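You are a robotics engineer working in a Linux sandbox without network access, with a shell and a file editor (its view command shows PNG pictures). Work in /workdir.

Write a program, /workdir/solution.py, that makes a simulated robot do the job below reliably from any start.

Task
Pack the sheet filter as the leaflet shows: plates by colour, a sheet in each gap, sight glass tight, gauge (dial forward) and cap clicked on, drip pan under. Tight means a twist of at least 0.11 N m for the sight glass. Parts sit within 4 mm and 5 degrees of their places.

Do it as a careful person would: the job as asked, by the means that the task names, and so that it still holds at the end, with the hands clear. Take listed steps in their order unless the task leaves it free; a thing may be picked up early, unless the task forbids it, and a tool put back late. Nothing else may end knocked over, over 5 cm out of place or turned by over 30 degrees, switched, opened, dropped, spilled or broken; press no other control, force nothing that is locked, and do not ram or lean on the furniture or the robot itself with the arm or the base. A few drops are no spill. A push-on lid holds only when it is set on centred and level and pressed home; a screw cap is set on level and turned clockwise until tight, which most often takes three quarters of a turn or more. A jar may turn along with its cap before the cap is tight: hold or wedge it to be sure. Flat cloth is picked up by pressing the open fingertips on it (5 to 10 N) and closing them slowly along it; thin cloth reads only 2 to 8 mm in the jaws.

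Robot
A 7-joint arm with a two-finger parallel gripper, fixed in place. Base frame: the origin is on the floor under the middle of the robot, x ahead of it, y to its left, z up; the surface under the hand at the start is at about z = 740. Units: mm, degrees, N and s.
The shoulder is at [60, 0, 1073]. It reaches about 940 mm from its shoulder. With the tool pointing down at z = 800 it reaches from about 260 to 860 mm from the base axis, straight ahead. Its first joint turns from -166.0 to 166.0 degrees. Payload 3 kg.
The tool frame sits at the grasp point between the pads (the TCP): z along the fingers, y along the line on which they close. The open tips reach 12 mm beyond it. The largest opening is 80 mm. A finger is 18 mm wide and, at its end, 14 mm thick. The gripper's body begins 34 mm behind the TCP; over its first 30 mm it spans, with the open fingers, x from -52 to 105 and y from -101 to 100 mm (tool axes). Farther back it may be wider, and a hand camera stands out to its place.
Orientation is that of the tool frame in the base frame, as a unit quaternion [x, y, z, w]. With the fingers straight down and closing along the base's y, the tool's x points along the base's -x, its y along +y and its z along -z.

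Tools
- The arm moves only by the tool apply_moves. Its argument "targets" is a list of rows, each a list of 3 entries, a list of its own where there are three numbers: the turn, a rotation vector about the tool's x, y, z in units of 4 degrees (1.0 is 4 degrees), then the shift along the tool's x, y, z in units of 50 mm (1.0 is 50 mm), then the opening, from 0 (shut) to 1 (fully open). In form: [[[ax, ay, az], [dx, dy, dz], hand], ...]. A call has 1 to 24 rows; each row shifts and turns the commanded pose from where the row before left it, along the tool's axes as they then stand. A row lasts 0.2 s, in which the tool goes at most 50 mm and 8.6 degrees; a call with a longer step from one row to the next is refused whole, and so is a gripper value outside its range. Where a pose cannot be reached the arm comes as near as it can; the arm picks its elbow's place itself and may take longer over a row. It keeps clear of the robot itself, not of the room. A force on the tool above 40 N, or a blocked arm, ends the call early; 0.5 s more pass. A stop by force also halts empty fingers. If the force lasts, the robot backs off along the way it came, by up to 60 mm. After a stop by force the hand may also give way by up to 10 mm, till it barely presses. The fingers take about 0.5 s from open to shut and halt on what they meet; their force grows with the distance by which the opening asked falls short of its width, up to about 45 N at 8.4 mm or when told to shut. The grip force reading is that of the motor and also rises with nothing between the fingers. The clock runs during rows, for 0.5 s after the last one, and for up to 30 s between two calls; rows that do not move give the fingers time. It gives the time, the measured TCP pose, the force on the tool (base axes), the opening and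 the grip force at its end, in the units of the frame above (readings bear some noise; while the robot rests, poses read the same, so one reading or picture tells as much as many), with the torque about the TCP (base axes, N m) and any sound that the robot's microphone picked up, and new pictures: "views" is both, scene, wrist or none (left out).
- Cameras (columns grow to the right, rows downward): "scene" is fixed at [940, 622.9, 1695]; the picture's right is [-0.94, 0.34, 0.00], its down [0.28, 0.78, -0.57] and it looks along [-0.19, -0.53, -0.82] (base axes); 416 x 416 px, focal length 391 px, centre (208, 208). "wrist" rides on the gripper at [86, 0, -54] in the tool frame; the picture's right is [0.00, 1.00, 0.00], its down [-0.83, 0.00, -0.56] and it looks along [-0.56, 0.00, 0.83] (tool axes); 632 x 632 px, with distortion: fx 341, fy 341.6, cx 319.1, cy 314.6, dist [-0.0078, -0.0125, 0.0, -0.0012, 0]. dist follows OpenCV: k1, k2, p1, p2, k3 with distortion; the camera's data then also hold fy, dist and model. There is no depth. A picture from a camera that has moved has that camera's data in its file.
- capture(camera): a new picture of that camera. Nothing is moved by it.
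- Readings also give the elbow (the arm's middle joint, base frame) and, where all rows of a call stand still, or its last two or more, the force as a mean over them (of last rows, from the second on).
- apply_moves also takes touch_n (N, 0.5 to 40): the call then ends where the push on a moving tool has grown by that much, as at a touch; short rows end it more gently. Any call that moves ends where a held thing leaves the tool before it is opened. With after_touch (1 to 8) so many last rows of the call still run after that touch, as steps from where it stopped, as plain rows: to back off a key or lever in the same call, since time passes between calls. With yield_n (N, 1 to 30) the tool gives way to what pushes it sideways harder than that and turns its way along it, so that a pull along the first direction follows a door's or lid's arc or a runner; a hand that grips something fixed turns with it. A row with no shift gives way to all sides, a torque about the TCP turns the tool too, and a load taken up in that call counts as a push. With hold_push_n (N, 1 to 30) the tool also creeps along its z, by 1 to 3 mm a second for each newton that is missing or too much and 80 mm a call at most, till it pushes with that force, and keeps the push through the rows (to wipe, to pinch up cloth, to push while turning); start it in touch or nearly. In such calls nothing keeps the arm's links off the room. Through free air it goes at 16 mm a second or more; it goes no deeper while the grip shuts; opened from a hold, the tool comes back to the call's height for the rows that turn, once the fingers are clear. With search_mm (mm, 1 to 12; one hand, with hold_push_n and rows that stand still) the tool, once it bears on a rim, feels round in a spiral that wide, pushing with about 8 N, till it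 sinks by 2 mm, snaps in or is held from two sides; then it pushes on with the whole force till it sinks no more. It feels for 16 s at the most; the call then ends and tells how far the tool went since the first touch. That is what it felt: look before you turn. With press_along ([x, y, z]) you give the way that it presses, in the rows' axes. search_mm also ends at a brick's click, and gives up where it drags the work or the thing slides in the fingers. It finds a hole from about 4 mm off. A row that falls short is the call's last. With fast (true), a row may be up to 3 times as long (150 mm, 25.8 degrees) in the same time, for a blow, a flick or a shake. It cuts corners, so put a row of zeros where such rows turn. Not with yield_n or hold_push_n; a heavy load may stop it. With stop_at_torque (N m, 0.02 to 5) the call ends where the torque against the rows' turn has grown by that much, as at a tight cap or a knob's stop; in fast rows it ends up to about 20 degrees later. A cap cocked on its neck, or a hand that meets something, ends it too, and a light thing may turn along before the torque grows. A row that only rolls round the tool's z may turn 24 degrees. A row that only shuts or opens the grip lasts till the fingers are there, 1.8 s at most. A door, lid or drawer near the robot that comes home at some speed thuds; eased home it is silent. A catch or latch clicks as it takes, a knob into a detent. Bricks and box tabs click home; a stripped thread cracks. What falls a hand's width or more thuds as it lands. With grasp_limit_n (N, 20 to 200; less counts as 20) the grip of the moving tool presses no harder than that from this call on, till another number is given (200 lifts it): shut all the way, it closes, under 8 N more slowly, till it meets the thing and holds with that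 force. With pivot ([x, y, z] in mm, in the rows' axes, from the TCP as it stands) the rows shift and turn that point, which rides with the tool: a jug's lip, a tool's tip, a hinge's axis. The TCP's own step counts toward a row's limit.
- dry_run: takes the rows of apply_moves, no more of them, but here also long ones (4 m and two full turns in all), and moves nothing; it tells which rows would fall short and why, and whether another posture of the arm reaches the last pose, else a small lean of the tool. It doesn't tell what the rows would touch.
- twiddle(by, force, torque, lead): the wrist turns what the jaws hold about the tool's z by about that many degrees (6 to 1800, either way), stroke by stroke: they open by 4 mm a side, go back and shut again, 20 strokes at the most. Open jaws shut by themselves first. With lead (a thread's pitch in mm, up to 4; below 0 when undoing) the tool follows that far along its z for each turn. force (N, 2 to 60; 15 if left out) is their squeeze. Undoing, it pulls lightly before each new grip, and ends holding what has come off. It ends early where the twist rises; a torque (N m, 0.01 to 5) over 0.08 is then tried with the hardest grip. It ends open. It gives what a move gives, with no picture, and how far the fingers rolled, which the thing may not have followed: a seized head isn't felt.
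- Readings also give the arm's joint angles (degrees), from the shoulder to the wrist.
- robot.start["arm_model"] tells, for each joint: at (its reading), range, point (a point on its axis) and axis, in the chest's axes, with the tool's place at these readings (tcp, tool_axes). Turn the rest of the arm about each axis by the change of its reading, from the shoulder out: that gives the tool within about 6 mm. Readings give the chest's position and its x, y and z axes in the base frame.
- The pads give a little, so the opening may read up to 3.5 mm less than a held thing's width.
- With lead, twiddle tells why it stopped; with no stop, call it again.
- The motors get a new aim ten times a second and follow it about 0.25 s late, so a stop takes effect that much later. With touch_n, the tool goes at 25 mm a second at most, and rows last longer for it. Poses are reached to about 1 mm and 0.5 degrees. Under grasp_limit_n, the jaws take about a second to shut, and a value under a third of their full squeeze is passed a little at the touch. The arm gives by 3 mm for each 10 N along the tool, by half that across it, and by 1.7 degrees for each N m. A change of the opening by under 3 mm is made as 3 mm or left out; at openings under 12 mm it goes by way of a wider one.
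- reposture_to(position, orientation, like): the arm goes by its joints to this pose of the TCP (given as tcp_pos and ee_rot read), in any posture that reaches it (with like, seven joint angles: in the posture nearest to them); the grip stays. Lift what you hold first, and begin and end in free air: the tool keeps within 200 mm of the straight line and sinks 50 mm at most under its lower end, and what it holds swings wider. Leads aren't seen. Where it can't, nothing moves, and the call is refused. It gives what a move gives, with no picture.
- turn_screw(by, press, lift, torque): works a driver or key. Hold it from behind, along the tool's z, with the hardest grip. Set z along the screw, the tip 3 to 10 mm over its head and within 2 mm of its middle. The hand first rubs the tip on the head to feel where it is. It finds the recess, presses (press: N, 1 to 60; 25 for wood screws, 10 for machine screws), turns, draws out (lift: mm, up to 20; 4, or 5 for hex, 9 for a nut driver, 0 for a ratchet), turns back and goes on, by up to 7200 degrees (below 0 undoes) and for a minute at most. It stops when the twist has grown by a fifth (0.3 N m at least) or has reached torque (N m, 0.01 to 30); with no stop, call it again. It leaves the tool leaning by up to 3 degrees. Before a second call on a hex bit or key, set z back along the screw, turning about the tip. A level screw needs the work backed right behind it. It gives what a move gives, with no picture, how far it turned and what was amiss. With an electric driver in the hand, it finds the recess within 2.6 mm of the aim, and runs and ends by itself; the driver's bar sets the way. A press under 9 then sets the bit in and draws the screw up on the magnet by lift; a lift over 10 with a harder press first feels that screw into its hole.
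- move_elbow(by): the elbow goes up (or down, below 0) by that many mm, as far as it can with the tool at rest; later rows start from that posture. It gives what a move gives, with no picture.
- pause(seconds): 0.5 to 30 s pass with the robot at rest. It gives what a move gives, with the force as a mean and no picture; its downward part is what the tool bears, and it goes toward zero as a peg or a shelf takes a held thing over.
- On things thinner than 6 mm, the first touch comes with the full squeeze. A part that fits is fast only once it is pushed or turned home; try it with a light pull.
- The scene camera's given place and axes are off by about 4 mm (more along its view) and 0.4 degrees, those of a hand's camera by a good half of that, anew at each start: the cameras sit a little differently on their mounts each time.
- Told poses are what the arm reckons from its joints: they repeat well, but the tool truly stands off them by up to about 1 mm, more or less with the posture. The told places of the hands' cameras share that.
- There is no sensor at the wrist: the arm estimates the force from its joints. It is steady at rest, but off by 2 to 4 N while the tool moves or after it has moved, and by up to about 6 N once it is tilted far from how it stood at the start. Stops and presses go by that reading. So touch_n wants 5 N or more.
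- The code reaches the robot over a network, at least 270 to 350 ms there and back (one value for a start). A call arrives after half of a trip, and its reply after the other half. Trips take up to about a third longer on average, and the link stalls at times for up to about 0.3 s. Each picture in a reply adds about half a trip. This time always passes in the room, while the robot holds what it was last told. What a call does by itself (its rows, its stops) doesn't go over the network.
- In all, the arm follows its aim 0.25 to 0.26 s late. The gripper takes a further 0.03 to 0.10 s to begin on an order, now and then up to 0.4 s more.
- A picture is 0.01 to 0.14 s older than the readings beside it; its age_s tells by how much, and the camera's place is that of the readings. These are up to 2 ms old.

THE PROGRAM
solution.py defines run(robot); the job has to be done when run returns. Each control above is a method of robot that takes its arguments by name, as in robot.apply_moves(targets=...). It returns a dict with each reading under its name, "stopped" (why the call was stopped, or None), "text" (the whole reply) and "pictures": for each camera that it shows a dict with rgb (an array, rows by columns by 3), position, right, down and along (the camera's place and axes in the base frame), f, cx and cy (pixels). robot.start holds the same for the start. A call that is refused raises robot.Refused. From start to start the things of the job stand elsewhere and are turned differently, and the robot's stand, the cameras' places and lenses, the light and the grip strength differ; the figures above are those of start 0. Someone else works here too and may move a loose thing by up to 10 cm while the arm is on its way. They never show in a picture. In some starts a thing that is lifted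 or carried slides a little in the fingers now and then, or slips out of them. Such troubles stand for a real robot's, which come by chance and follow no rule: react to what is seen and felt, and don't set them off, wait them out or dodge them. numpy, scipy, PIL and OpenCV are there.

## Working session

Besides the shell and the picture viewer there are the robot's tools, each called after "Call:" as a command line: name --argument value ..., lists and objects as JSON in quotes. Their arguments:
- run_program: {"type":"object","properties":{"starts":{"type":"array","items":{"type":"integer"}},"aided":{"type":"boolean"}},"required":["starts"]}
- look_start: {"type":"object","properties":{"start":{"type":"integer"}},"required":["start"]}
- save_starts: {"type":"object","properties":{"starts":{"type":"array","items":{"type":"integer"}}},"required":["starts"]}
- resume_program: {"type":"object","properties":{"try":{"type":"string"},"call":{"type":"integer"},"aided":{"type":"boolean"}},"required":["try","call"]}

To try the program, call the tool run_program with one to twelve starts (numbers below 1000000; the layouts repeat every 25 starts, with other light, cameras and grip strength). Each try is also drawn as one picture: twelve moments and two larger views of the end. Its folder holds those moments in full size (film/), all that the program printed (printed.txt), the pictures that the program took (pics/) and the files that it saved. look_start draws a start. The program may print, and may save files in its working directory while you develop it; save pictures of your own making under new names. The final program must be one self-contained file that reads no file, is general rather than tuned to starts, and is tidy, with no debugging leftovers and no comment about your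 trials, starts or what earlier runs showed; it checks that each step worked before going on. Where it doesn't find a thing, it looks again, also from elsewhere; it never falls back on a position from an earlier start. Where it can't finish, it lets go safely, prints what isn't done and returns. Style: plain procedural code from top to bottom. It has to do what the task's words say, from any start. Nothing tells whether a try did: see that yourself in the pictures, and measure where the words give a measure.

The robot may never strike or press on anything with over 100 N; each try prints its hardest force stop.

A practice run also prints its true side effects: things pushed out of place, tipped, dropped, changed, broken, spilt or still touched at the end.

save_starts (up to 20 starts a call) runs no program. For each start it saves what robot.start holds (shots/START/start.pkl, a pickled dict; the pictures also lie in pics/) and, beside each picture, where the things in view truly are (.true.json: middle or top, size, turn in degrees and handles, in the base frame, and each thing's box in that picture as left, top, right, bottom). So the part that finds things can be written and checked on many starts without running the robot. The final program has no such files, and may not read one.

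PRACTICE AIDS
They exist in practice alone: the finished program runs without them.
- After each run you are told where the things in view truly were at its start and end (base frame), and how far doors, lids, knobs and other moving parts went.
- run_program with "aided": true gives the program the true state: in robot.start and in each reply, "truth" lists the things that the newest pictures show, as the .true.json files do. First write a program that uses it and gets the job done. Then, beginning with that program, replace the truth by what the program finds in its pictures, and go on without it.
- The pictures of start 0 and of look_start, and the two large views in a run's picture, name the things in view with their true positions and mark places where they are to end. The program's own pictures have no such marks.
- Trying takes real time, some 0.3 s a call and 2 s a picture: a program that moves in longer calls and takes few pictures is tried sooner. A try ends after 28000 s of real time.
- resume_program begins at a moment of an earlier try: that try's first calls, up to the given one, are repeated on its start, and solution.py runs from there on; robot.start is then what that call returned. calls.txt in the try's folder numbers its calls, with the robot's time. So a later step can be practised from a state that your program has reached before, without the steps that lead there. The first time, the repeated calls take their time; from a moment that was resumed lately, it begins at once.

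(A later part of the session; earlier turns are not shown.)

```bash
cd /workdir/dev; wc -l src/*.py; cat build.sh; cat devsol.py; cat kin.sh; ls /workdir/runs | tail -10
```

```text
  137 src/a_geometry.py
  160 src/b_shapes.py
  133 src/c_arm.py
  146 src/d_motion.py
   69 src/e_pictures.py
   94 src/f_fitting.py
  156 src/g_search.py
  113 src/h_survey.py
  146 src/i_grips.py
  238 src/j_handling.py
  227 src/k_steps.py
   19 src/z_dev.py
 1638 total
#!/bin/bash
cd /workdir/dev; cat src/*.py > main.py
import sys; sys.path.insert(0,'/workdir/dev')
from wrap import *
def run(robot): go(robot,seed=False)
#!/bin/bash
cd /workdir; dev/build.sh; OMP_NUM_THREADS=1 OPENBLAS_NUM_THREADS=1 python3 dev/kin.py "$@" | sed -E 's/Stopped: .*Not done.*\./STOP/; s/there is //g; s/sight //g; s/TROUBLE/T/g'
024_start23
024_start7
025_start27
025_start28
025_start29
025_start30
025_start31
025_start33
025_start34
025_start35
```

```bash
cd /workdir/dev; cat src/k_steps.py
```

```text
# ---------------------------------------------------------------- the steps

def slot_in(job, goal):
    """Lowers a plate or a sheet into its slot. A sheet that is nearly down settles by itself."""
    set_down(job, goal, ((0, 0), (0.9, 0), (-0.9, 0), (0, 2), (0, -2)), 14 if job["held"]["shape"] is SHEET else 5)


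def press(job, rows, force, **options):
    """Pushes the held thing straight down with a steady force."""
    send(job, rest_rows(job, rows), hold_push_n=force, press_along=(-job["aim"][2, :3]).tolist(), **options)
    job["aim"] = tool_pose(job)
    check_hold(job)


def height_over(job, goal):
    return (tool_pose(job) @ job["held"]["pose"])[2, 3] - goal[2, 3]


def seat(job, goal):
    """Lowers the held thing onto its stud or into its socket, and feels round for that if it comes down on the rim."""
    for x, y in NUDGES:
        look_in_hand(job)
        if height_over(job, goal) > 10:
            slide(job, carrying(job, goal @ flat(x, y, 0), job["held"]["shape"]["lift"]))
            slide(job, carrying(job, goal @ flat(x, y, 0), 18), 15)
        feel_to(job, raised(job["aim"], min(0, 3 - height_over(job, goal))), 7)
        log(job, f"touches at {height_over(job, goal):.1f}")
        if height_over(job, goal) > 8:
            press(job, 12, 9, search_mm=4)
        if height_over(job, goal) < 8:
            return
        slide(job, raised(job["aim"], 30), 15)
    raise Trouble(f"the {job['held']['name']} doesn't find its seat")


def click_on(job, goal):
    """Presses the held thing home till it clicks, or till it holds against a light pull."""
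    for _ in range(3):
        job["clicked"] = False
        seat(job, goal)
        press(job, 10, 30)
        press(job, 8, 1)
        if job["clicked"] or slide(job, raised(job["aim"], 8), 4, touch_n=6) and height_over(job, goal) < 2.5:
            return
        log(job, f"no snap at {height_over(job, goal):.1f}")
        slide(job, raised(job["aim"], 30), 15)
    raise Trouble(f"the {job['held']['name']} doesn't click on")


def screw_on(job, goal):
    """Sets the sight glass on its stud and turns it clockwise till it has twice held against the full twist."""
    seat(job, goal)
    stops = 0
    for _ in range(6):
        job["reply"] = job["robot"].twiddle(by=720, force=20, torque=0.25, lead=1.6)
        job["aim"], job["hand"] = tool_pose(job), width(job) / 80
        stops = stops + 1 if "torque" in str(job["reply"]["stopped"]) else 0
        if stops == 2:
            return
    raise Trouble("the sight glass doesn't come tight")


def plan_stroke(job, travelled):
    """The grip, or the press of the fingers, that takes the pan furthest along its way under the filter, and how far.

    The hand has to be able to draw back anywhere on that way. As it does so it steps away from the filter, as far as
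    the pan's front wall lets it."""
    start, best = job["things"]["drip pan"][1], (-np.inf, None, None)
    stops = np.linspace(travelled, PAN_HOME, int(abs(PAN_HOME - travelled) / 3) + 2)
    poses = np.array([start] + [on_filter(job, 0, y, 1) for y in stops])
    choice = [grip | dict(aside=-(12 if y < -50 else np.clip(y + 28, 0, 12)) * start[:3, 1])
              for grip in PAN["grips"] + PAN_PUSHES + pad_grips(job, "drip pan") for y in [grip["pose"][1, 3]]]
    for opening in {grip["opening"] for grip in choice}:
        grips = [grip for grip in choice if grip["opening"] == opening]
        tools = poses @ np.array([grip["pose"] for grip in grips])[:, None]
        asides = np.array([grip["aside"] for grip in grips])[:, None]
        along = rate_paths(job, tools, opening, ("drip pan",))
        for distance in (8, 17, 34, 50):
            some = np.flatnonzero(np.isfinite(along[:, 2]))
            back = drawn_back(tools[some], distance, asides[some])
            along[some] = np.maximum(along[some], rate_paths(job, back, opening, ("drip pan",)))
        for grip, costs in zip(grips, along[:, 1:]):
            count = np.isfinite(costs).sum()
            merit = (count + 5 * (count == len(stops))) / (100 + costs[count - 1] + 2 * grip["cost"])
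            if count > 1 and merit > best[0]:
                best = merit, grip, stops[count - 1]
    if best[1] is None:
        raise Trouble("there is no room to move the drip pan on")
    return best[1:]


def clear_entry(job):
    """Pushes the empty sheet holder a little aside if its end stands where the pan has to go in."""
    shape, T = job["things"]["sheet holder"]
    lane = np.vstack([carry(on_filter(job, 0, y, 0), PAN["at"]) for y in (PAN_ENTRY, PAN_ENTRY + 50)])
    gaps = [distance_to([(shape, T @ flat(-shift, 0, 0))], lane).min() for shift in range(40)]
    if gaps[0] > 4:
        return
    shift = next((shift for shift, gap in enumerate(gaps) if gap > 12), 40)
    paths = np.array([[drawn_back(T @ push), T @ push, T @ flat(-shift - 15, 0, 0) @ push] for push in HOLDER_PUSHES])
    cost = rate_paths(job, paths[:, :2], 0)[:, -1] + rate_paths(job, paths, 0, ("sheet holder",))[:, -1]
    if np.isinf(cost.min()):
        raise Trouble("the sheet holder is in the drip pan's way")
    above, beside, end = paths[cost.argmin()]
    log(job, f"room: push holder {shift} {cost.min().round()} {HOLDER_PUSHES[cost.argmin()][:3, 1:].T.round(1).tolist()}")
    set_opening(job, 0)
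    travel(job, above)
    if feel_to(job, beside) < 2.5:
        job["things"]["sheet holder"] = shape, T @ flat(feel_to(job, end, 12) - shift, 0, 0)
    go_out(job, 8 * T[:3, 0])


def fetch_pan(job):
    bring(job, "drip pan", on_filter(job, 0, PAN_ENTRY, 0), set_down)


def fittings_bar_pan(job):
    """Whether the gauge and the sight glass, once they are on, would keep the arm from fetching the pan."""
    fitted = {name: (shape, on_filter(job, *PLACES[name]))
              for name, shape in (("gauge", GAUGE), ("sight glass", GLASS), ("cap", CAP))}
    later = job | dict(things=job["things"] | fitted)
    ends = job["things"]["drip pan"][1], on_filter(job, 0, PAN_ENTRY, 0)
    return np.isinf(link(*[rate_grips(later, "drip pan", T, PAN["grips"], need=3) for T in ends])[0])


def make_stroke(job, grip, end):
    """Moves the pan along its way: held in the jaws, drawn by the fingers pressed on it, or pushed by its knob."""
    name, goal = "drip pan", on_filter(job, 0, end, 0)
    missing = (goal - job["things"][name][1])[:3, 3] * (1, 1, 0)
    if grip["thickness"]:
        take_hold(job, name, grip)
        slide(job, carrying(job, goal @ flat(0, -missing @ goal[:3, 1], 1.5)), 5)
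        feel_to(job, carrying(job, goal, 1.5))
        slide(job, raised(job["aim"], -1.5))
        release(job)
    elif grip["opening"] == PAD_OPENING:
        drag(job, name, grip, missing)
    else:
        close_in(job, name, grip)
        feel_to(job, goal @ grip["pose"])
        job["things"][name] = PAN, tool_pose(job) @ inverse(grip["pose"])
        go_out(job, grip["aside"])


def slide_pan_under(job):
    """Sets the pan down in front of the filter and moves it in, changing the hold as often as the room demands."""
    name, slack, reason = "drip pan", 1, "the drip pan doesn't go under"
    locate(job, name)
    for _ in range(20):
        local = inverse(on_filter(job, 0, 0, 0)) @ job["things"][name][1]
        try:
            if abs(local[0, 3]) > 15 or abs(yaw_of(local)) > 10 or local[1, 3] > 0:
                fetch_pan(job)
                continue
            if local[1, 3] > PAN_HOME - slack:
                return
            grip, end = plan_stroke(job, local[1, 3])
            log(job, f"stroke {local[1, 3]:.0f} to {end:.0f} grip {grip['pose'][:3, 3].round()} lean {grip['lean']} o{grip['opening']}")
            make_stroke(job, grip, end)
            slack = 3 if end > PAN_HOME - 3 else 1
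            if confirm(job, name, [take_picture(job)], (4, 4, 0, 0, 0, 3), 0.45):
                continue
        except Trouble as trouble:
            log(job, "TROUBLE", trouble)
            reason = str(trouble)
            if job["held"]:
                release(job)
            let_go(job)
        locate(job, name)
    raise Trouble(reason)


def fit_part(job, name):
    """One step of the leaflet."""
    goal = on_filter(job, *PLACES[name])
    if name in PLATES + SHEETS:
        bring(job, name, goal, slot_in)
    elif name == "gauge":
        clear_entry(job)
        if fittings_bar_pan(job):
            locate(job, "drip pan")
            fetch_pan(job)
        locate(job, name)
        bring(job, name, goal, click_on)
    elif name == "sight glass":
        locate(job, name)
        bring(job, name, goal, screw_on, most_lean=0)
    elif name == "cap":
        job["things"].setdefault(name, (CAP, job["things"]["board"][1] @ flat(0, 70, 7)))
        locate(job, name)
        bring(job, name, goal, click_on)
    else:
        slide_pan_under(job)


def insist(job, step, *details):
    """Does a step. If it fails, frees the hand and does it once more."""
    try:
        step(job, *details)
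    except (Trouble, job["robot"].Refused) as trouble:  # DEVAS
        log(job, "TROUBLE again:", trouble)
        let_go(job)
        step(job, *details)


def run(robot):
    start = robot.start
    job = dict(robot=robot, reply=start, arm=make_arm(start), things={}, homes={}, floor=TABLE + 265, held=None,
               hand=1.0, clicked=False, correction=np.eye(4), left=list(PLACES))
    rest = job["aim"] = tool_pose(job)
    job["mount"] = inverse(rest) @ make_view(start["pictures"]["wrist"])["told"]
    try:
        insist(job, survey)
        while job["left"]:
            insist(job, fit_part, job["left"][0])
            job["left"].pop(0)
        print("The filter is packed.")
    except (Trouble, robot.Refused) as trouble:
        print(f"Stopped: {trouble}. Not done: {', '.join(job['left'])}.")
    try:
        if job["held"]:
            let_go(job)
        insist(job, travel, raised(rest, 60))
    except (Trouble, robot.Refused) as trouble:
        print(f"The hand stays where it is: {trouble}.")
```

```bash
cd /workdir/dev; cat src/a_geometry.py src/b_shapes.py
```

```text
"""Packs the sheet filter in the order of its leaflet.

Every thing has a model made of convex solids. A thing is found by its colours,
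and its pose is then refined by fitting the model's edges to the hand camera's
pictures. The same models keep the arm clear of the things on the table.

Units are mm, degrees and N. A pose is a 4 x 4 matrix in the base frame. The
filter's own x runs from its inlet to its outlet, and its front faces -y.
"""
from contextlib import suppress

import cv2
import numpy as np
from scipy.spatial import ConvexHull
from scipy.spatial.transform import Rotation

X, Y, Z = np.eye(3)
TABLE = 740.0
COLOURS = ["green", "red", "blue", "grey", "white", "black", "yellow", "brass", "pale", "brown", "wood"]
PLATES = ["first red plate", "second red plate", "first blue plate", "second blue plate"]
SHEETS = [f"sheet {number}" for number in range(1, 6)]
PAN_ENTRY, PAN_HOME, PAD_OPENING = -178.0, -20.5, 6.0
# Where the foot of each part belongs on the filter, in the order of the leaflet.
PLACES = {name: (x, -1.6, 40) for name, x in zip(PLATES + SHEETS, (-39, 13, -13, 39, -52, -26, 0, 26, 52))} | {
    "gauge": (-114, 0, 116.5), "sight glass": (114, -1.8, 112), "cap": (114, -1.8, 177.5), "drip pan": (0, PAN_HOME, 0)}
NUDGES = (0, 0), (1.5, 0), (-1.5, 0), (0, 1.5), (0, -1.5)


class Trouble(Exception):
    """A step that did not work."""


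# ---------------------------------------------------------------- geometry

def unit(v):
    v = np.asarray(v, float)
    return v / (np.linalg.norm(v, axis=-1, keepdims=True) + 1e-12)


def turn(axis, degrees):
    return Rotation.from_rotvec(unit(axis) * degrees, degrees=True).as_matrix()


def rotation_vector(axes):
    return Rotation.from_matrix(axes).as_rotvec(degrees=True)


def pose(position=(0, 0, 0), axes=np.eye(3)):
    T = np.eye(4)
    T[:3, :3], T[:3, 3] = axes, position
    return T


def flat(x, y, z, yaw=0):
    return pose((x, y, z), turn(Z, yaw))


def inverse(T):
    return pose(-T[:3, :3].T @ T[:3, 3], T[:3, :3].T)


def carry(T, points):
    return np.asarray(points, float) @ T[:3, :3].T + T[:3, 3]


def raised(T, height):
    return pose(height * Z) @ T


def yaw_of(T):
    return np.degrees(np.arctan2(T[1, 0], T[0, 0]))


def angle_between(a, b):
    return np.degrees(np.arccos(np.clip(unit(a) @ unit(b), -1, 1)))


def apart(A, B):
    """Distance and angle between two poses."""
    return (np.linalg.norm(A[:3, 3] - B[:3, 3]),
            np.linalg.norm(rotation_vector(A[:3, :3].T @ B[:3, :3])))


def between(A, B, share):
    swing = rotation_vector(A[:3, :3].T @ B[:3, :3])
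    return pose(A[:3, 3] + share * (B[:3, 3] - A[:3, 3]),
                A[:3, :3] @ turn(swing, share * np.linalg.norm(swing)))


def box(x0, x1, y0, y1, z0, z1):
    return np.array([(x, y, z) for x in (x0, x1) for y in (y0, y1) for z in (z0, z1)], float)


def rod(radius, start, end, sides=24):
    along = unit(np.subtract(end, start))
    across = unit(np.cross(along, X if abs(along[0]) < 0.9 else Y))
    t = np.linspace(0, 2 * np.pi, sides, endpoint=False)[:, None]
    ring = radius * (np.cos(t) * across + np.sin(t) * np.cross(along, across))
    return np.vstack([ring + start, ring + end])


def post(radius, z0, z1, x=0, y=0, sides=24):
    return rod(radius, (x, y, z0), (x, y, z1), sides)


def make_shape(solids, spacing=4.0, margin=0, fewest=1):
    """A model from (colour, corners) of convex solids: their faces, points on their edges, and coloured spots.

    With a margin, it also has spots of bare table that far round its foot."""
    dice, faces, edges, spots = np.random.default_rng(0), [], [], []
    for colour, corners in solids:
        hull = ConvexHull(corners)
        faces.append(np.unique(hull.equations.round(5), axis=0))
        for face, neighbours in enumerate(hull.neighbors):
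            for i, other in enumerate(neighbours):
                n1, n2 = hull.equations[face, :3], hull.equations[other, :3]
                if other > face and n1 @ n2 < 0.9999:
                    a, b = corners[np.delete(hull.simplices[face], i)]
                    count = max(fewest, int(np.linalg.norm(b - a) / spacing))
                    for t in (np.arange(count) + 0.5) / count:
                        edges.append([a + t * (b - a), unit(b - a), n1, n2])
        triangles = corners[hull.simplices]
        area = np.linalg.norm(np.cross(*(triangles[:, 1:] - triangles[:, :1]).transpose(1, 0, 2)), axis=1)
        for face in dice.choice(len(area), int(hull.area ** 0.4) if colour else 0, p=area / area.sum()):
            spots.append((colour, dice.dirichlet((1, 1, 1)) @ triangles[face], hull.equations[face, :3]))
    at, along, n1, n2 = dice.permutation(np.array(edges)).transpose(1, 0, 2)
    for k in np.flatnonzero(at[:, 2] < 0.1)[:len(spots) if margin else 0]:
        outward = unit((n1[k] + n2[k]) * (1, 1, 0))
        spots.append(("wood", at[k] + margin * outward, unit(outward + Z)))
    spots = [(colour, spot, normal) for colour, spot, normal in spots if spot[2] + normal[2] > 0
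             and all((f[:, :3] @ (spot + 0.05 * normal) + f[:, 3]).max() > 0 for f in faces)]
    corners = np.vstack([corners for _, corners in solids])
    middle = (corners.min(0) + corners.max(0)) / 2
    return dict(solids=solids, faces=faces, at=at, along=along, n1=n1, n2=n2, corners=corners, middle=middle,
                radius=np.linalg.norm(corners - middle, axis=1).max(),
                colours=np.array([COLOURS.index(spot[0]) for spot in spots], int),
                spots=np.array([spot[1] for spot in spots]), normals=np.array([spot[2] for spot in spots]))

# ---------------------------------------------------------------- the things

def filter_solids():
    solids = []
    for s in (-1, 1):
        solids += [("green", np.vstack([box(s * 55.2, s * 79, -80, 80, 0, 141),
                                        box(s * 58.1, s * 77.4, -77.1, 77.1, 141, 144.3)])),
                   ("green", box(s * 79, s * 101.2, -57.6, 57.6, 0, 5.6)),
                   (None, box(-55, 55, s * 63.2, s * 71.8, 100, 116)),
                   (None, box(-55, 55, s * 32, s * 38, 29, 40)),
                   (None, rod(9, (s * 79, 0, 92), (s * 128, 0, 92))),
                   (None, rod(4.5, (s * 128, 0, 92), (s * 146, 0, 92)))]
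        solids += [(None, np.vstack([box(x - 8.2, x + 8.2, s * 63.2, s * 71.8, 116, 127),
                                     box(x - 6, x + 6, s * 66.3, s * 71.8, 127, 131.5)]))
                   for x in (-26, 0, 26)]
    return solids + [(None, box(-55, 55, 73.5, 77, 0, 12))]


def make_grip(point, closing, lean, thickness, gap, cost=0, pointing=-Z, back=0, family=None):
    """A way to hold a thing: the tool's pose in the thing's axes, leaning about the line on which the jaws close.

    The grips of one family differ only by a turn about a round thing's axis."""
    along = turn(closing, lean) @ pointing
    return dict(pose=pose(np.subtract(point, back * along), np.c_[np.cross(closing, along), closing, along]),
                thickness=thickness, opening=thickness + gap, cost=cost, family=family, lean=abs(lean), aside=0 * Z)


def tip_depth(lean):
    """How far a leaning finger reaches below the grasp point."""
    return 12 * np.cos(np.radians(lean)) + 9 * abs(np.sin(np.radians(lean)))


def lying(middle, height, axis, degrees):
    """A rest in which a thing is turned about an axis, with its middle at a height above the table."""
    return pose(height * Z, turn(axis, degrees)) @ pose(np.negative(middle)), 360


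def slot_rests(middle):
    """How a flat thing may stand in or about its holder after a fall: upright, on a corner, or leaning."""
    tipped = [(middle + 8, X, 10), (middle + 18, X, 22), (middle + 9, Y, 12), (middle + 6, Y, 27)]
    return [(pose(10 * Z), 180)] + [lying(middle * Z, *way) for way in tipped]


def ways_round(step):
    return [turn(Z, degrees)[:, 0] for degrees in range(0, 360, step)]


# A model's "rests" are the ways in which it may lie, each with the range of yaws that differ. Its "play" is how
# far a fit may shift and turn it, "lift" how far it is lifted clear, and "stands" how it may be set down meanwhile.
LEVEL, WIDE, UPRIGHT, LOOSE = (8, 8, 0, 0, 0, 6), (20, 20, 0, 0, 0, 10), (8, 8, 3, 4, 4, 6), (6, 6, 6, 6, 6, 12)


def plate_model(colour):
    shape = make_shape([(colour, np.vstack([box(-9.85, 9.85, -59.6, 59.6, 0, 101.2),
                                            box(-6.8, 6.8, -59.6, 59.6, 101.2, 104.3)])),
                        (colour, box(-4.1, 4.1, -76, 76, 82, 93.6)),
                        (colour, box(-3.5, 3.5, -14.6, 14.6, 104.3, 126))])
    grips = [make_grip((0, 0, 106.3 + tip_depth(lean)), way, lean, 7, gap, cost)
             for way in (X, -X) for lean in range(-40, 41, 10) for gap, cost in ((23, 0), (5.5, 30))]
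    grips += [make_grip((0, 0, 106.3 + tip_depth(lean)), way, lean, 29, 16, 60)
              for way in (Y, -Y) for lean in range(-30, 31, 10)]
    return shape | dict(rests=slot_rests(63), play=UPRIGHT, grips=grips, lift=140, stands=[], release=5.5)


def sheet_model():
    grips = [make_grip((0, y, 106.3 + tip_depth(lean)), way, lean, 4, gap,
                       cost + (0 if y * way[0] > 0 and -30 < lean < 0 else 50))
             for y in (-28, 28) for way in (X, -X) for lean in range(-40, 41, 10) for gap, cost in ((20, 0), (9, 30))]
    return make_shape([("grey", box(-2, 2, -60, 60, 0, 120))], 6, fewest=6) | dict(
        rests=slot_rests(60), play=UPRIGHT, grips=grips, lift=140, stands=[], release=9)


def row_model(shapes, pitch, length, height):
    """Flat things side by side in a holder, as one model."""
    places = [flat(pitch * (k - (len(shapes) - 1) / 2), 0, 10) for k in range(len(shapes))]
    solids = [(colour, carry(T, corners)) for shape, T in zip(shapes, places) for colour, corners in shape["solids"]]
    holder = make_shape([(None, box(-length / 2, length / 2, -45, 45, 0, height))], 10) | dict(holder=True, lift=45)
    return make_shape(solids) | dict(rests=[(pose(), 360)], play=LEVEL, pitch=pitch,
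                                     parts=[(holder, pose()), *zip(shapes, places)])


def gauge_model():
    shape = make_shape([("black", np.vstack([rod(radius, (0, -y, 52), (0, y, 52), 32)
                                             for radius, y in ((24.9, 9.4), (23.4, 10.9))])),
                        ("white", rod(22.7, (0, -11, 52), (0, -10, 52), 32)),
                        ("brass", post(4.4, 1, 13.4)), ("brass", post(8.8, 13.4, 20.8, sides=6)),
                        ("brass", post(4.6, 20.8, 28))], 3)
    grips = [make_grip(52 * Z, way, lean, 22, 24, back=2) for way in (Y, -Y) for lean in range(-120, 121, 15)]
    grips += [make_grip(52 * Z, side * turn(Y, roll) @ X, lean, 50, 14, 10 + 0.2 * abs(roll) + 3 * back,
                        turn(Y, roll) @ -Z, back)
              for roll in range(-52, 53, 13) for side in (-1, 1) for lean in range(-140, 141, 10) for back in (2, 7, 12)]
    on_face, on_rim = [[lying(52 * Z, height, axis, s * degrees) for s in (1, -1)]
                       for height, axis, degrees in ((15, X, 90), (25, Y, 68))]
    return shape | dict(rests=[(pose(12 * Z), 360), *on_face, *on_rim], play=LOOSE, grips=grips, lift=45, release=14,
                        stands=[lying(52 * Z, 11, X, -90), lying(52 * Z, 11, X, 90), *on_rim],
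                        pads=[(x, y, z) for y in (-11, 11) for x, z in ((0, 52), (13, 52), (-13, 52), (0, 39), (0, 65))])


def glass_model():
    shape = make_shape([("grey", post(16, 0, 13)), ("grey", post(14, 13, 56.5)),
                        ("grey", post(16, 56.5, 65.3)), ("brass", post(3.8, 65.3, 78))], 3)
    grips = [make_grip(z * Z, way, lean, 32, 20, back=4, family=(z, lean)) for way in ways_round(15)
             for z, leans in ((61, range(-120, 121, 15)), (7, (-135, -120, -105, -90, -75, 75, 90, 105, 120, 135)))
             for lean in leans]
    return shape | dict(rests=[(pose(6 * Z), 1), lying(33 * Z, 21, X, 90), lying(33 * Z, 34, X, 70)], play=LOOSE,
                        grips=grips, lift=45, release=16, stands=[(pose(), 1), lying(33 * Z, 16, X, 90)])


def cap_model():
    grips = [make_grip((2 + tip_depth(lean)) * Z, way, lean, 22, 20, 0.3 * abs(lean), family=(lean,))
             for way in ways_round(15) for lean in range(-45, 46, 15)]
    return make_shape([("yellow", np.vstack([post(10.9, 0, 17), post(9.1, 17, 19)]))], 3) | dict(
        rests=[(pose(7 * Z), 1)], play=(6, 6, 4, 0, 0, 0), grips=grips, lift=45, release=14, stands=[(pose(), 1)])


def pan_model():
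    def tray(x, front, back, bevel, heights):
        half = (x, front), (x, back - bevel), (x - bevel, back)
        return np.array([(side * x, y, z) for side in (-1, 1) for x, y in half for z in heights])

    shape = make_shape([("grey", tray(51.9, -49.3, 92.7, 7.6, (0, 18))), (None, tray(48.9, -46.3, 89.7, 5.8, (17, 18.05))),
                        ("grey", box(-11.8, 11.8, -92.9, -49.3, 0, 3.2)), ("black", post(8.8, 3.2, 28.2, y=-81.3))])
    grips = [make_grip((0, -81.3, 6 + tip_depth(lean)), way, lean, 18, 18)
             for way in (X, -X) for lean in (-45, -30, -20, -10, 0, 10, 20, 30, 45)]
    grips += [make_grip((x, y, 4.5 + tip_depth(lean)), way, lean, 3, 19, 12 + 0.2 * abs(y - 10))
              for x in (-50.4, 50.4) for y in range(-33, 73, 7) for way in (X, -X)
              for lean in (-30, -15, -8, -4, 0, 4, 8, 15, 30)]
    pads = [(x, y, 3) for x in (-25, 0, 25) for y in range(-28, 71, 7)]
    pads += [(x, y, 28.2) for x in (-12, 0, 12) for y in (-92, -86, -80)]
    return shape | dict(rests=[(pose(), 360)], play=LEVEL, grips=grips, lift=45, release=14, stands=[(pose(), 360)],
                        pads=pads)


def holder_push(closing, lean, y):
    """A tool pose with the shut fingertips beside the sheet holder's end, 15 mm from its last rib."""
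    tool = make_grip((0, y, 16 + tip_depth(lean)), closing, lean, 0, 0)["pose"]
    return pose((101.5 - carry(tool, box(-9, 9, -14, 14, 5, 12))[:, 0].min()) * X) @ tool


PORTS = make_shape([(None, post(11.2, 92, 128.5, x=-114)), (None, post(6, 127.5, 128.55, x=-114)),
                    (None, post(10.2, 92, 108.6, x=114)), (None, post(6.6, 108.6, 124, x=114, y=-1.8))], 2)
FILTER = make_shape(filter_solids() + PORTS["solids"]) | dict(rests=[(pose(), 360)], play=WIDE)
RED, BLUE, SHEET = plate_model("red"), plate_model("blue"), sheet_model()
PLATE_ROW, SHEET_ROW = row_model([RED, RED, BLUE, BLUE], 50, 200, 26), row_model([SHEET] * 5, 38, 192, 34)
GAUGE, GLASS, CAP, PAN = gauge_model(), glass_model(), cap_model(), pan_model()
# Ways to set the fingertips against the front of the pan's knob.
PAN_PUSHES = [make_grip((x, -90.1 - tip_depth(90 - lean), z + tip_depth(lean)), way, lean * way[0], 0, gap, 40 + abs(x))
              for x, gap in ((0, 0), (-7, 0), (7, 0), (-22, 30), (22, 30)) for z in (6, 11, 16) for way in (X, -X)
              for lean in (0, 3, 6, 9, 14, 22)]
HOLDER_PUSHES = [holder_push(way, lean, y) for way in ways_round(15) for lean in (0, 5, 10, 20) for y in (-15, 0, 15)]
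BOARD = make_shape([("pale", box(-27.8, 27.8, -104.7, 104.7, 0, 8)), ("pale", post(13.8, 8, 23.6, y=-72.1)),
                    (None, post(5.4, 22.6, 23.65, y=-72.1))], margin=8) | dict(
    rests=[(pose(), 360)], play=LEVEL, holder=True, pads=[(x, y, 8) for x in (-14, 14) for y in range(-25, 96, 15)])
LEAFLET = make_shape([("grey", np.vstack([box(-210, 210, -96.5, -93, 0, 1), box(-210, 210, 55, 58, 263, 265)])),
                      (None, box(-210, 210, -94, 96.5, 0, 3))], 8, margin=15) | dict(
    rests=[(pose(), 360)], play=WIDE)
RACK = make_shape([("brown", box(x - 14, x + 14, y - 5, y + 5, 20, 110)) for x in range(-84, 85, 42) for y in (-40, 40)]
                  + [(None, box(-112, 112, -62, 62, 0, 10)), ("pale", box(-105, 105, -20, 20, 9, 10.1))], 8) | dict(
    rests=[(pose(), 180)], play=LEVEL)
```

```bash
cd /workdir/dev; cat src/i_grips.py src/j_handling.py
```

```text
# ---------------------------------------------------------------- choosing grips

def drawn_back(tools, distance=50, aside=(0, 0, 0)):
    """Tool poses drawn back along the fingers. Any step aside is made on the first 17 mm."""
    back = tools @ pose(-distance * Z)
    back[..., :3, 3] += np.multiply(aside, min(1, distance / 17))
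    return back


def rate_grips(job, name, T, grips, placing=False, need=1.0):
    """For each family of grips that the arm can make on a thing at a pose: the least cost, and the grip."""
    shape, best = job["things"][name][0], {}
    if not grips:
        return best
    tools = T @ np.array([grip["pose"] for grip in grips])
    tilt = np.degrees(np.arccos(np.clip(-tools[:, 2, 2], -1, 1)))
    openings = np.array([grip["thickness"] + shape["release"] if placing else grip["opening"] for grip in grips])
    paths = np.stack([tools, drawn_back(tools, 25), drawn_back(tools), raised(tools, shape["lift"])], 1)
    for opening in np.unique(openings[tilt < 70]):
        some = np.flatnonzero((openings == opening) & (tilt < 70))
        for k, cost in zip(some, rate_paths(job, paths[some], opening, (name,), need)[:, -1]):
            family, cost = grips[k]["family"] or id(grips[k]), cost + 0.6 * tilt[k] + grips[k]["cost"] / 2
            if cost < best.get(family, (np.inf,))[0]:
                best[family] = cost, grips[k]
    return best


def link(taking, placing):
    """The cheapest way to take a thing and place it without changing the hold: cost, first grip and second grip."""
    return min(((taking[family][0] + placing[family][0], taking[family][1], placing[family][1])
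                for family in taking if family in placing), key=lambda way: way[0], default=(np.inf, None, None))


def free_stands(job, name):
    """Poses in which a thing can be set down on bare table between the other things, within easy reach."""
    shape, others = job["things"][name][0], others_than(job, name)
    known = [carry(T, other["corners"] * (other is not LEAFLET))[:, :2] for other, T in others]
    hull = ConvexHull(np.vstack(known + [on_filter(job, 0, PAN_ENTRY - 60, 0)[:2, 3]])).equations
    spots = carry(on_filter(job, 0, 0, 0), np.mgrid[-500:500:15, -400:400:15, 5:6].reshape(3, -1).T)
    spots = spots[(spots[:, :2] @ hull[:, :2].T + hull[:, 2] < -20).all(1)]
    room = np.minimum(distance_to(others, spots), distance_to(others, spots + 80 * Z))
    reach = np.linalg.norm((spots - job["arm"]["point"][0])[:, :2], axis=1)
    chosen = []
    for k in np.argsort(0.15 * np.abs(reach - 560) - room):
        if room[k] > shape["radius"] and len(chosen) < 6 and all(np.linalg.norm(spots[k] - c) > 90 for c in chosen):
            chosen.append(spots[k])
    return [flat(*spot[:2], TABLE, yaw) @ pose(-carry(rest, shape["middle"]) * (1, 1, 0)) @ rest
            for spot in chosen for rest, span in shape["stands"] for yaw in range(0, span, 45)]


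def square_up(job, name):
    """Settles what no picture can tell: a lying glass's roll, and which way round a plate or a sheet is. A thing
    that seems to sink into the table is raised."""
    shape, T = job["things"][name]
    if name in PLATES + SHEETS:
        T = facing_front(job, T)
    if shape is GLASS and angle_between(T[:3, 2], Z) > 20:
        level = unit(np.cross(Z, T[:3, 2]))
        T = pose(T[:3, 3], np.c_[level, np.cross(T[:3, 2], level), T[:3, 2]])
    job["things"][name] = shape, raised(T, max(0, TABLE - carry(T, shape["corners"])[:, 2].min()))


def plan_move(job, name, goal, most_lean=180):
    """The next move of a thing towards its goal: its cost, the grips to take and to place it, and where it is placed.

    Where one hold won't do, the thing is first set down on the table, twice at the most."""
    square_up(job, name)
    shape, T = job["things"][name]
    here = rate_grips(job, name, T, shape["grips"])
    there = rate_grips(job, name, goal, [grip for grip in shape["grips"] if grip["lean"] <= most_lean], True)
    ways = [(*link(here, there), goal)]
    for stops in (1, 2):
        if min(way[0] for way in ways) < 150 * stops or not (here and there):
            break
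        grips = [grip for grip in shape["grips"] if stops == 2 or grip["family"] or id(grip) in here.keys() | there]
        stands = free_stands(job, name)
        rated = [rate_grips(job, name, stand, grips, need=2) for stand in stands]
        last = [link(some, there)[0] for some in rated]
        for stand, some, finish in zip(stands, rated, last):
            cost, take, place = link(here, some)
            if take and stops == 2:
                finish = min(link(some, other)[0] + rest + 40 for other, rest in zip(rated, last))
            ways.append((cost + finish + 40, take, place, stand))
    log(job, f"plan {name}: direct {ways[0][0]:.0f} best {min(w[0] for w in ways):.0f} of {len(ways)} here {len(here)} there {len(there)}")
    return min(ways, key=lambda way: way[0])


def ease_of(job, name, wanted):
    """How many ways there are to take a thing. The wanted ones count most, and those that lack some room a little."""
    shape, T = job["things"][name]
    return sum(weight * (20 if family in wanted else 1) for need, weight in ((2, 1), (-8, 0.2), (-25, 0.04))
               for family in rate_grips(job, name, T, shape["grips"], need=need))


def on_top_of(job, base):
    """The names of a thing and of those that lie or stand on it."""
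    shape, T = job["things"][base]
    return [base] + [name for name in job["things"] if name != base and "holder" in shape
                     and (np.abs(carry(inverse(T), middle_of(job, name))) < shape["corners"].max(0))[:2].all()]


def shifted(job, names, shift):
    """The job as it would be with some things shifted."""
    return job | dict(things={name: (shape, pose(shift * (name in names)) @ T)
                              for name, (shape, T) in job["things"].items()})


def gap_round(job, names):
    points = np.vstack([carry(T, shape["at"]) for shape, T in map(job["things"].get, names)])
    return distance_to(others_than(job, *names), points).min()


def pad_grips(job, name):
    """Ways to press the nearly shut fingers on a thing from above."""
    shape, T = job["things"][name]
    pads = [pad for pad in carry(T, np.reshape(shape.get("pads", []), (-1, 3)))
            if shape is not GAUGE or pad[2] > carry(T, 52 * Z)[2] + 10]
    grips = [make_grip(pad + tip_depth(lean) * Z, turn(Z, yaw_of(T)) @ way, lean, 0, PAD_OPENING, 70 + 0.6 * lean)
             for pad in pads for way in ways_round(15) for lean in (0, 4, 8, 15, 30, 45)]
    return [grip | dict(pose=inverse(T) @ grip["pose"]) for grip in grips]


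def plan_drags(job, base):
    """The ways in which a thing can be drawn along the table, each as a grip and a shift.

    A holder stays within 40 mm of where it was found."""
    names, grips, ways = on_top_of(job, base), pad_grips(job, base), []
    if not grips:
        return ways
    shape, T = job["things"][base]
    home = job["homes"].setdefault(base, T) if "holder" in shape else T
    tools, gap = T @ np.array([grip["pose"] for grip in grips]), min(4, gap_round(job, names) - 1)
    first = rate_paths(job, np.stack([drawn_back(tools), tools], 1), PAD_OPENING, (base,))[:, -1]
    first += [grip["cost"] for grip in grips]
    some = np.flatnonzero(np.isfinite(first))
    for way in ways_round(30) if len(some) else ():
        shift = (home - T)[:3, 3] * (1, 1, 0) + 40 * way
        if all(gap_round(shifted(job, names, share * shift), names) > gap for share in (0.3, 0.6, 1)):
            ends = pose(shift) @ tools[some]
            paths = np.stack([pose(shift / 2) @ tools[some], ends, drawn_back(ends)], 1)
            cost = first[some] + rate_paths(job, paths, PAD_OPENING, names)[:, -1]
            if np.isfinite(cost.min()):
                ways.append((grips[some[cost.argmin()]], shift))
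    return ways


# ---------------------------------------------------------------- taking and placing

def confirm(job, name, views, play, least):
    """Whether the pictures show a thing about where it is thought to be. If so, its pose is brought up to date."""
    (shape, T), others = job["things"][name], others_than(job, name)
    seen, share = refine(views, shape, T, others, play, (10, 7, 4, 3, 2))
    note(job, f"confirm{len(views)} {name} moved {np.round(apart(seen, T), 1)} colour {colour_share(views, shape, seen, others):.2f}", share, seen)
    keep(job, "confirm", views[-1], name, seen, T)
    if share < least or name in PLATES and colour_share(views, shape, seen, others) < 0.3:
        return False
    job["things"][name] = shape, seen
    return True


def locate(job, name):
    """Looks at a thing from two sides. If it isn't where it was, searches for it."""
    shape, T = job["things"][name]
    centre = middle_of(job, name)
    set_opening(job, 80)
    distances = 3 * shape["radius"] * np.array([1, 1.25, 1.6]) + 60 * (shape["radius"] < 70)
    views = look_round(job, centre, distances, (-45, 45), name=name)
    if not confirm(job, name, views, shape["play"], 0.55):
        find(job, name, shape, views + [look_at(job, centre, (330, 400), pitch=80)], centre, 150)
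    square_up(job, name)


def come_in(job, name, tool, aside):
    """Feels the way down to a tool pose from a little above it."""
    slide(job, drawn_back(tool, 30, aside))
    if any(aside) and feel_to(job, drawn_back(tool, 17, aside)) > 2.5 or feel_to(job, tool) > 2.5:
        raise Trouble(f"something is in the fingers' way to the {name}")


def go_out(job, aside):
    tool = job["aim"]
    for distance in (17, 50) if any(aside) else (50,):
        slide(job, drawn_back(tool, distance, aside), 15)


def close_in(job, name, grip):
    """Brings the open fingers round a thing, after a last look at it from close by."""
    set_opening(job, grip["opening"])
    travel(job, drawn_back(job["things"][name][1] @ grip["pose"], 50, grip["aside"]))
    if not confirm(job, name, [take_picture(job)], (3, 3, 0, 0, 0, 3), 0.4):
        raise Trouble(f"the {name} is not where it was")
    come_in(job, name, job["things"][name][1] @ grip["pose"], grip["aside"])


def take_hold(job, name, grip):
    close_in(job, name, grip)
    set_opening(job, 0)
    if not has_hold(job, grip["thickness"]):
        set_opening(job, grip["opening"])
        raise Trouble(f"the fingers missed the {name}")
    shape, T = job["things"].pop(name)
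    job["held"] = grip | dict(name=name, shape=shape, pose=inverse(grip["pose"]), origin=T)


def check_hold(job):
    if not has_hold(job, job["held"]["thickness"]):
        raise Trouble(f"the {job['held']['name']} slipped out of the fingers")


def carrying(job, goal, height=0):
    """The tool pose that brings the held thing to a pose, or to a height above it."""
    return raised(goal @ inverse(job["held"]["pose"]), height)


def fit_in_hand(view, shape, expected, others):
    """The pose of a held thing, which may have slid and turned between the pads, and how well it fits."""
    tool, best = view["tool"], (-np.inf, 0, expected)
    down, closing, dial = unit(-tool[2, :3] * (1, 0, 1)), tool[:3, 1], expected[:3, 1]
    axes, play = tool[:3, :3], (1.5, 0.3, 1.5, 0.3, 2, 0.3)
    if shape is GAUGE and abs(dial @ closing) < 0.5:
        axes, play = np.c_[np.cross(closing, dial), closing, dial], (1.5, 0.3, 1, 0.3, 0.5, 3)
    for sunk, angle in [(sunk, angle) for sunk in range(0, 22, 3) for angle in (0, -4, 4, -9, 9, -15, 15)]:
        guess = tool @ pose(sunk * down, turn(Y, angle)) @ inverse(tool) @ expected
        T, share = refine([view], shape, guess, others, play, (14, 8, 5, 3, 2), axes)
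        merit = share - 0.003 * sum(apart(T, expected)) - 0.08 * bool(sunk or angle)
        if merit > best[0]:
            best = merit, share, T
        if best[0] > 0.85:
            break
    return best[1:]


def look_in_hand(job):
    """Sees how the thing sits between the fingers, in case it has slid."""
    check_hold(job)
    view, held = take_picture(job), job["held"]
    share, T = fit_in_hand(view, held["shape"], view["tool"] @ held["pose"], list(job["things"].values()))
    change = inverse(view["tool"]) @ T @ inverse(held["pose"])
    log(job, f"in hand {held['name']} {share:.2f} {change[:3, 3].round(1)} {rotation_vector(change[:3, :3]).round(1)}")
    keep(job, "hand", view, held["name"], T, view["tool"] @ held["pose"])
    if share > 0.3:
        held["pose"] = inverse(view["tool"]) @ T


def release(job):
    """Opens the fingers a little and draws the hand back."""
    held, job["held"] = job["held"], None
    job["things"][held["name"]] = held["shape"], tool_pose(job) @ held["pose"]
    set_opening(job, held["thickness"] + held["shape"]["release"])
    go_out(job, held["aside"])


def set_down(job, goal, nudges=((0, 0),), slack=9):
    """Lowers the held thing to a pose. If it meets something on the way, lifts it and tries again a little aside."""
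    for x, y in nudges:
        look_in_hand(job)
        aim, lift = goal @ flat(x, y, 0), job["held"]["shape"]["lift"]
        slide(job, carrying(job, aim, lift))
        slide(job, carrying(job, aim, lift - 22))
        left = feel_to(job, carrying(job, aim, -1.5))
        check_hold(job)
        log(job, f"set down left {left:.1f}")
        if left < slack:
            return
        slide(job, carrying(job, aim, lift))
    raise Trouble(f"the {job['held']['name']} doesn't go down")


def let_go(job):
    """Frees the hand after trouble. A thing that is still held is put back where it came from."""
    held = job["held"]
    if held and has_hold(job, held["thickness"]):
        home = job["homes"].get(held["name"], held["origin"])
        try:
            slide(job, raised(job["aim"], 25))
            travel(job, carrying(job, home, held["shape"]["lift"]))
            set_down(job, home, ((0, 0), (1, 0), (-1, 0)))
        except Trouble:
            feel_to(job, raised(job["aim"], TABLE + 15 - job["aim"][2, 3]))
    if held:
        release(job)
    else:
        back_off(job)


def move(job, name, take, place, target, finish=set_down):
    """Takes a thing, carries it to a pose unless it sits there already, and fits it there."""
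    there = misplacement(job, name, target)[0] < 8
    take_hold(job, name, take)
    held = job["held"]
    held.update(pose=inverse(place["pose"]), origin=held["origin"] @ take["pose"] @ inverse(place["pose"]))
    if not there or apart(held["origin"], target)[1] > 8:
        slide(job, raised(job["aim"], held["shape"]["lift"]), 20)
        check_hold(job)
        travel(job, carrying(job, target, held["shape"]["lift"]))
    finish(job, target)
    release(job)


def drag(job, name, grip, shift):
    """Presses the fingers on a thing and draws it, with whatever lies on it, along the table."""
    names, tool = on_top_of(job, name), job["things"][name][1] @ grip["pose"]
    log(job, f"room: drag {names} {(inverse(on_filter(job, 0, 0, 0))[:3, :3] @ shift).round()} lean {grip['lean']}")
    set_opening(job, grip["opening"])
    travel(job, drawn_back(tool, 50, grip["aside"]))
    come_in(job, name, raised(tool, 3), grip["aside"])
    push = dict(press_along=(-tool[2, :3]).tolist())
    send(job, rest_rows(job, 6), hold_push_n=8, **push)
    start = job["aim"] = tool_pose(job)
    slide(job, pose(shift) @ start, 4, hold_push_n=8, **push)
    send(job, rest_rows(job, 5), hold_push_n=1, **push)
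    job["aim"] = tool_pose(job)
    job["things"] = shifted(job, names, (job["aim"] - start)[:3, 3] * (1, 1, 0))["things"]
    slide(job, raised(job["aim"], 3))
    go_out(job, grip["aside"])


def set_aside(job, name):
    locate(job, name)
    shape, T = job["things"][name]
    here = rate_grips(job, name, T, shape["grips"])
    cost, *way = min(((*link(here, rate_grips(job, name, stand, shape["grips"], need=2)), stand)
                      for stand in free_stands(job, name)), key=lambda way: way[0], default=[np.inf])
    log(job, f"room: aside {name} {cost:.0f}")
    if np.isinf(cost):
        raise Trouble(f"the {name} can't be set aside")
    move(job, name, *way)


def make_room(job, name, goal):
    """Makes a thing easier to take: draws it, or its holder, along the table, or sets a part beside it aside."""
    base = next((base for base in job["things"] if name in on_top_of(job, base)[1:]), name)
    wanted = rate_grips(job, name, goal, job["things"][name][0]["grips"], True)
    options = [(ease_of(shifted(job, on_top_of(job, base), shift), name, wanted), drag, base, grip, shift)
               for grip, shift in plan_drags(job, base)]
    for other in [other for other in job["left"][-3:] if other != name and other in job["things"]]:
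        without = job | dict(things={key: thing for key, thing in job["things"].items() if key != other})
        options.append((0.7 * ease_of(without, name, wanted), set_aside, other))
    ease, action, *details = max(options, key=lambda option: option[0], default=(0, None))
    if ease <= ease_of(job, name, wanted):
        raise Trouble(f"there is no way to hold the {name}")
    action(job, *details)


def misplacement(job, name, goal):
    """How far a thing's middle is from its place, and by what angle it is turned; round things may face any way."""
    shape, T = job["things"][name]
    angle = angle_between(T[:3, 2], goal[:3, 2]) if shape is GLASS or shape is CAP else apart(T, goal)[1]
    return np.linalg.norm(middle_of(job, name) - carry(goal, shape["middle"])), angle


def in_place(job, name, goal):
    distance, angle = misplacement(job, name, goal)
    log(job, f"off {distance:.1f} {angle:.1f}")
    return distance < 3.2 and angle < 4


def bring(job, name, goal, finish, most_lean=180):
    """Gets a thing to its place, beginning anew from wherever it is seen after anything goes wrong."""
    reason = f"the {name} is not seen in its place"
    for _ in range(10):
        fitted = finish in (slot_in, set_down)
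        try:
            cost, take, place, target = plan_move(job, name, goal, most_lean)
            if np.isinf(cost):
                make_room(job, name, goal)
            elif target is not goal:
                move(job, name, take, place, target)
            else:
                move(job, name, take, place, goal, finish)
                fitted = True
                if confirm(job, name, [take_picture(job)], (0.6,) * 5 + (2,), 0.4) and in_place(job, name, goal):
                    job["things"][name] = job["things"][name][0], goal
                    return
        except Trouble as trouble:
            log(job, "TROUBLE", trouble)
            reason = str(trouble)
            let_go(job)
        locate(job, name)
        if fitted and in_place(job, name, goal):
            return
    raise Trouble(reason)
```

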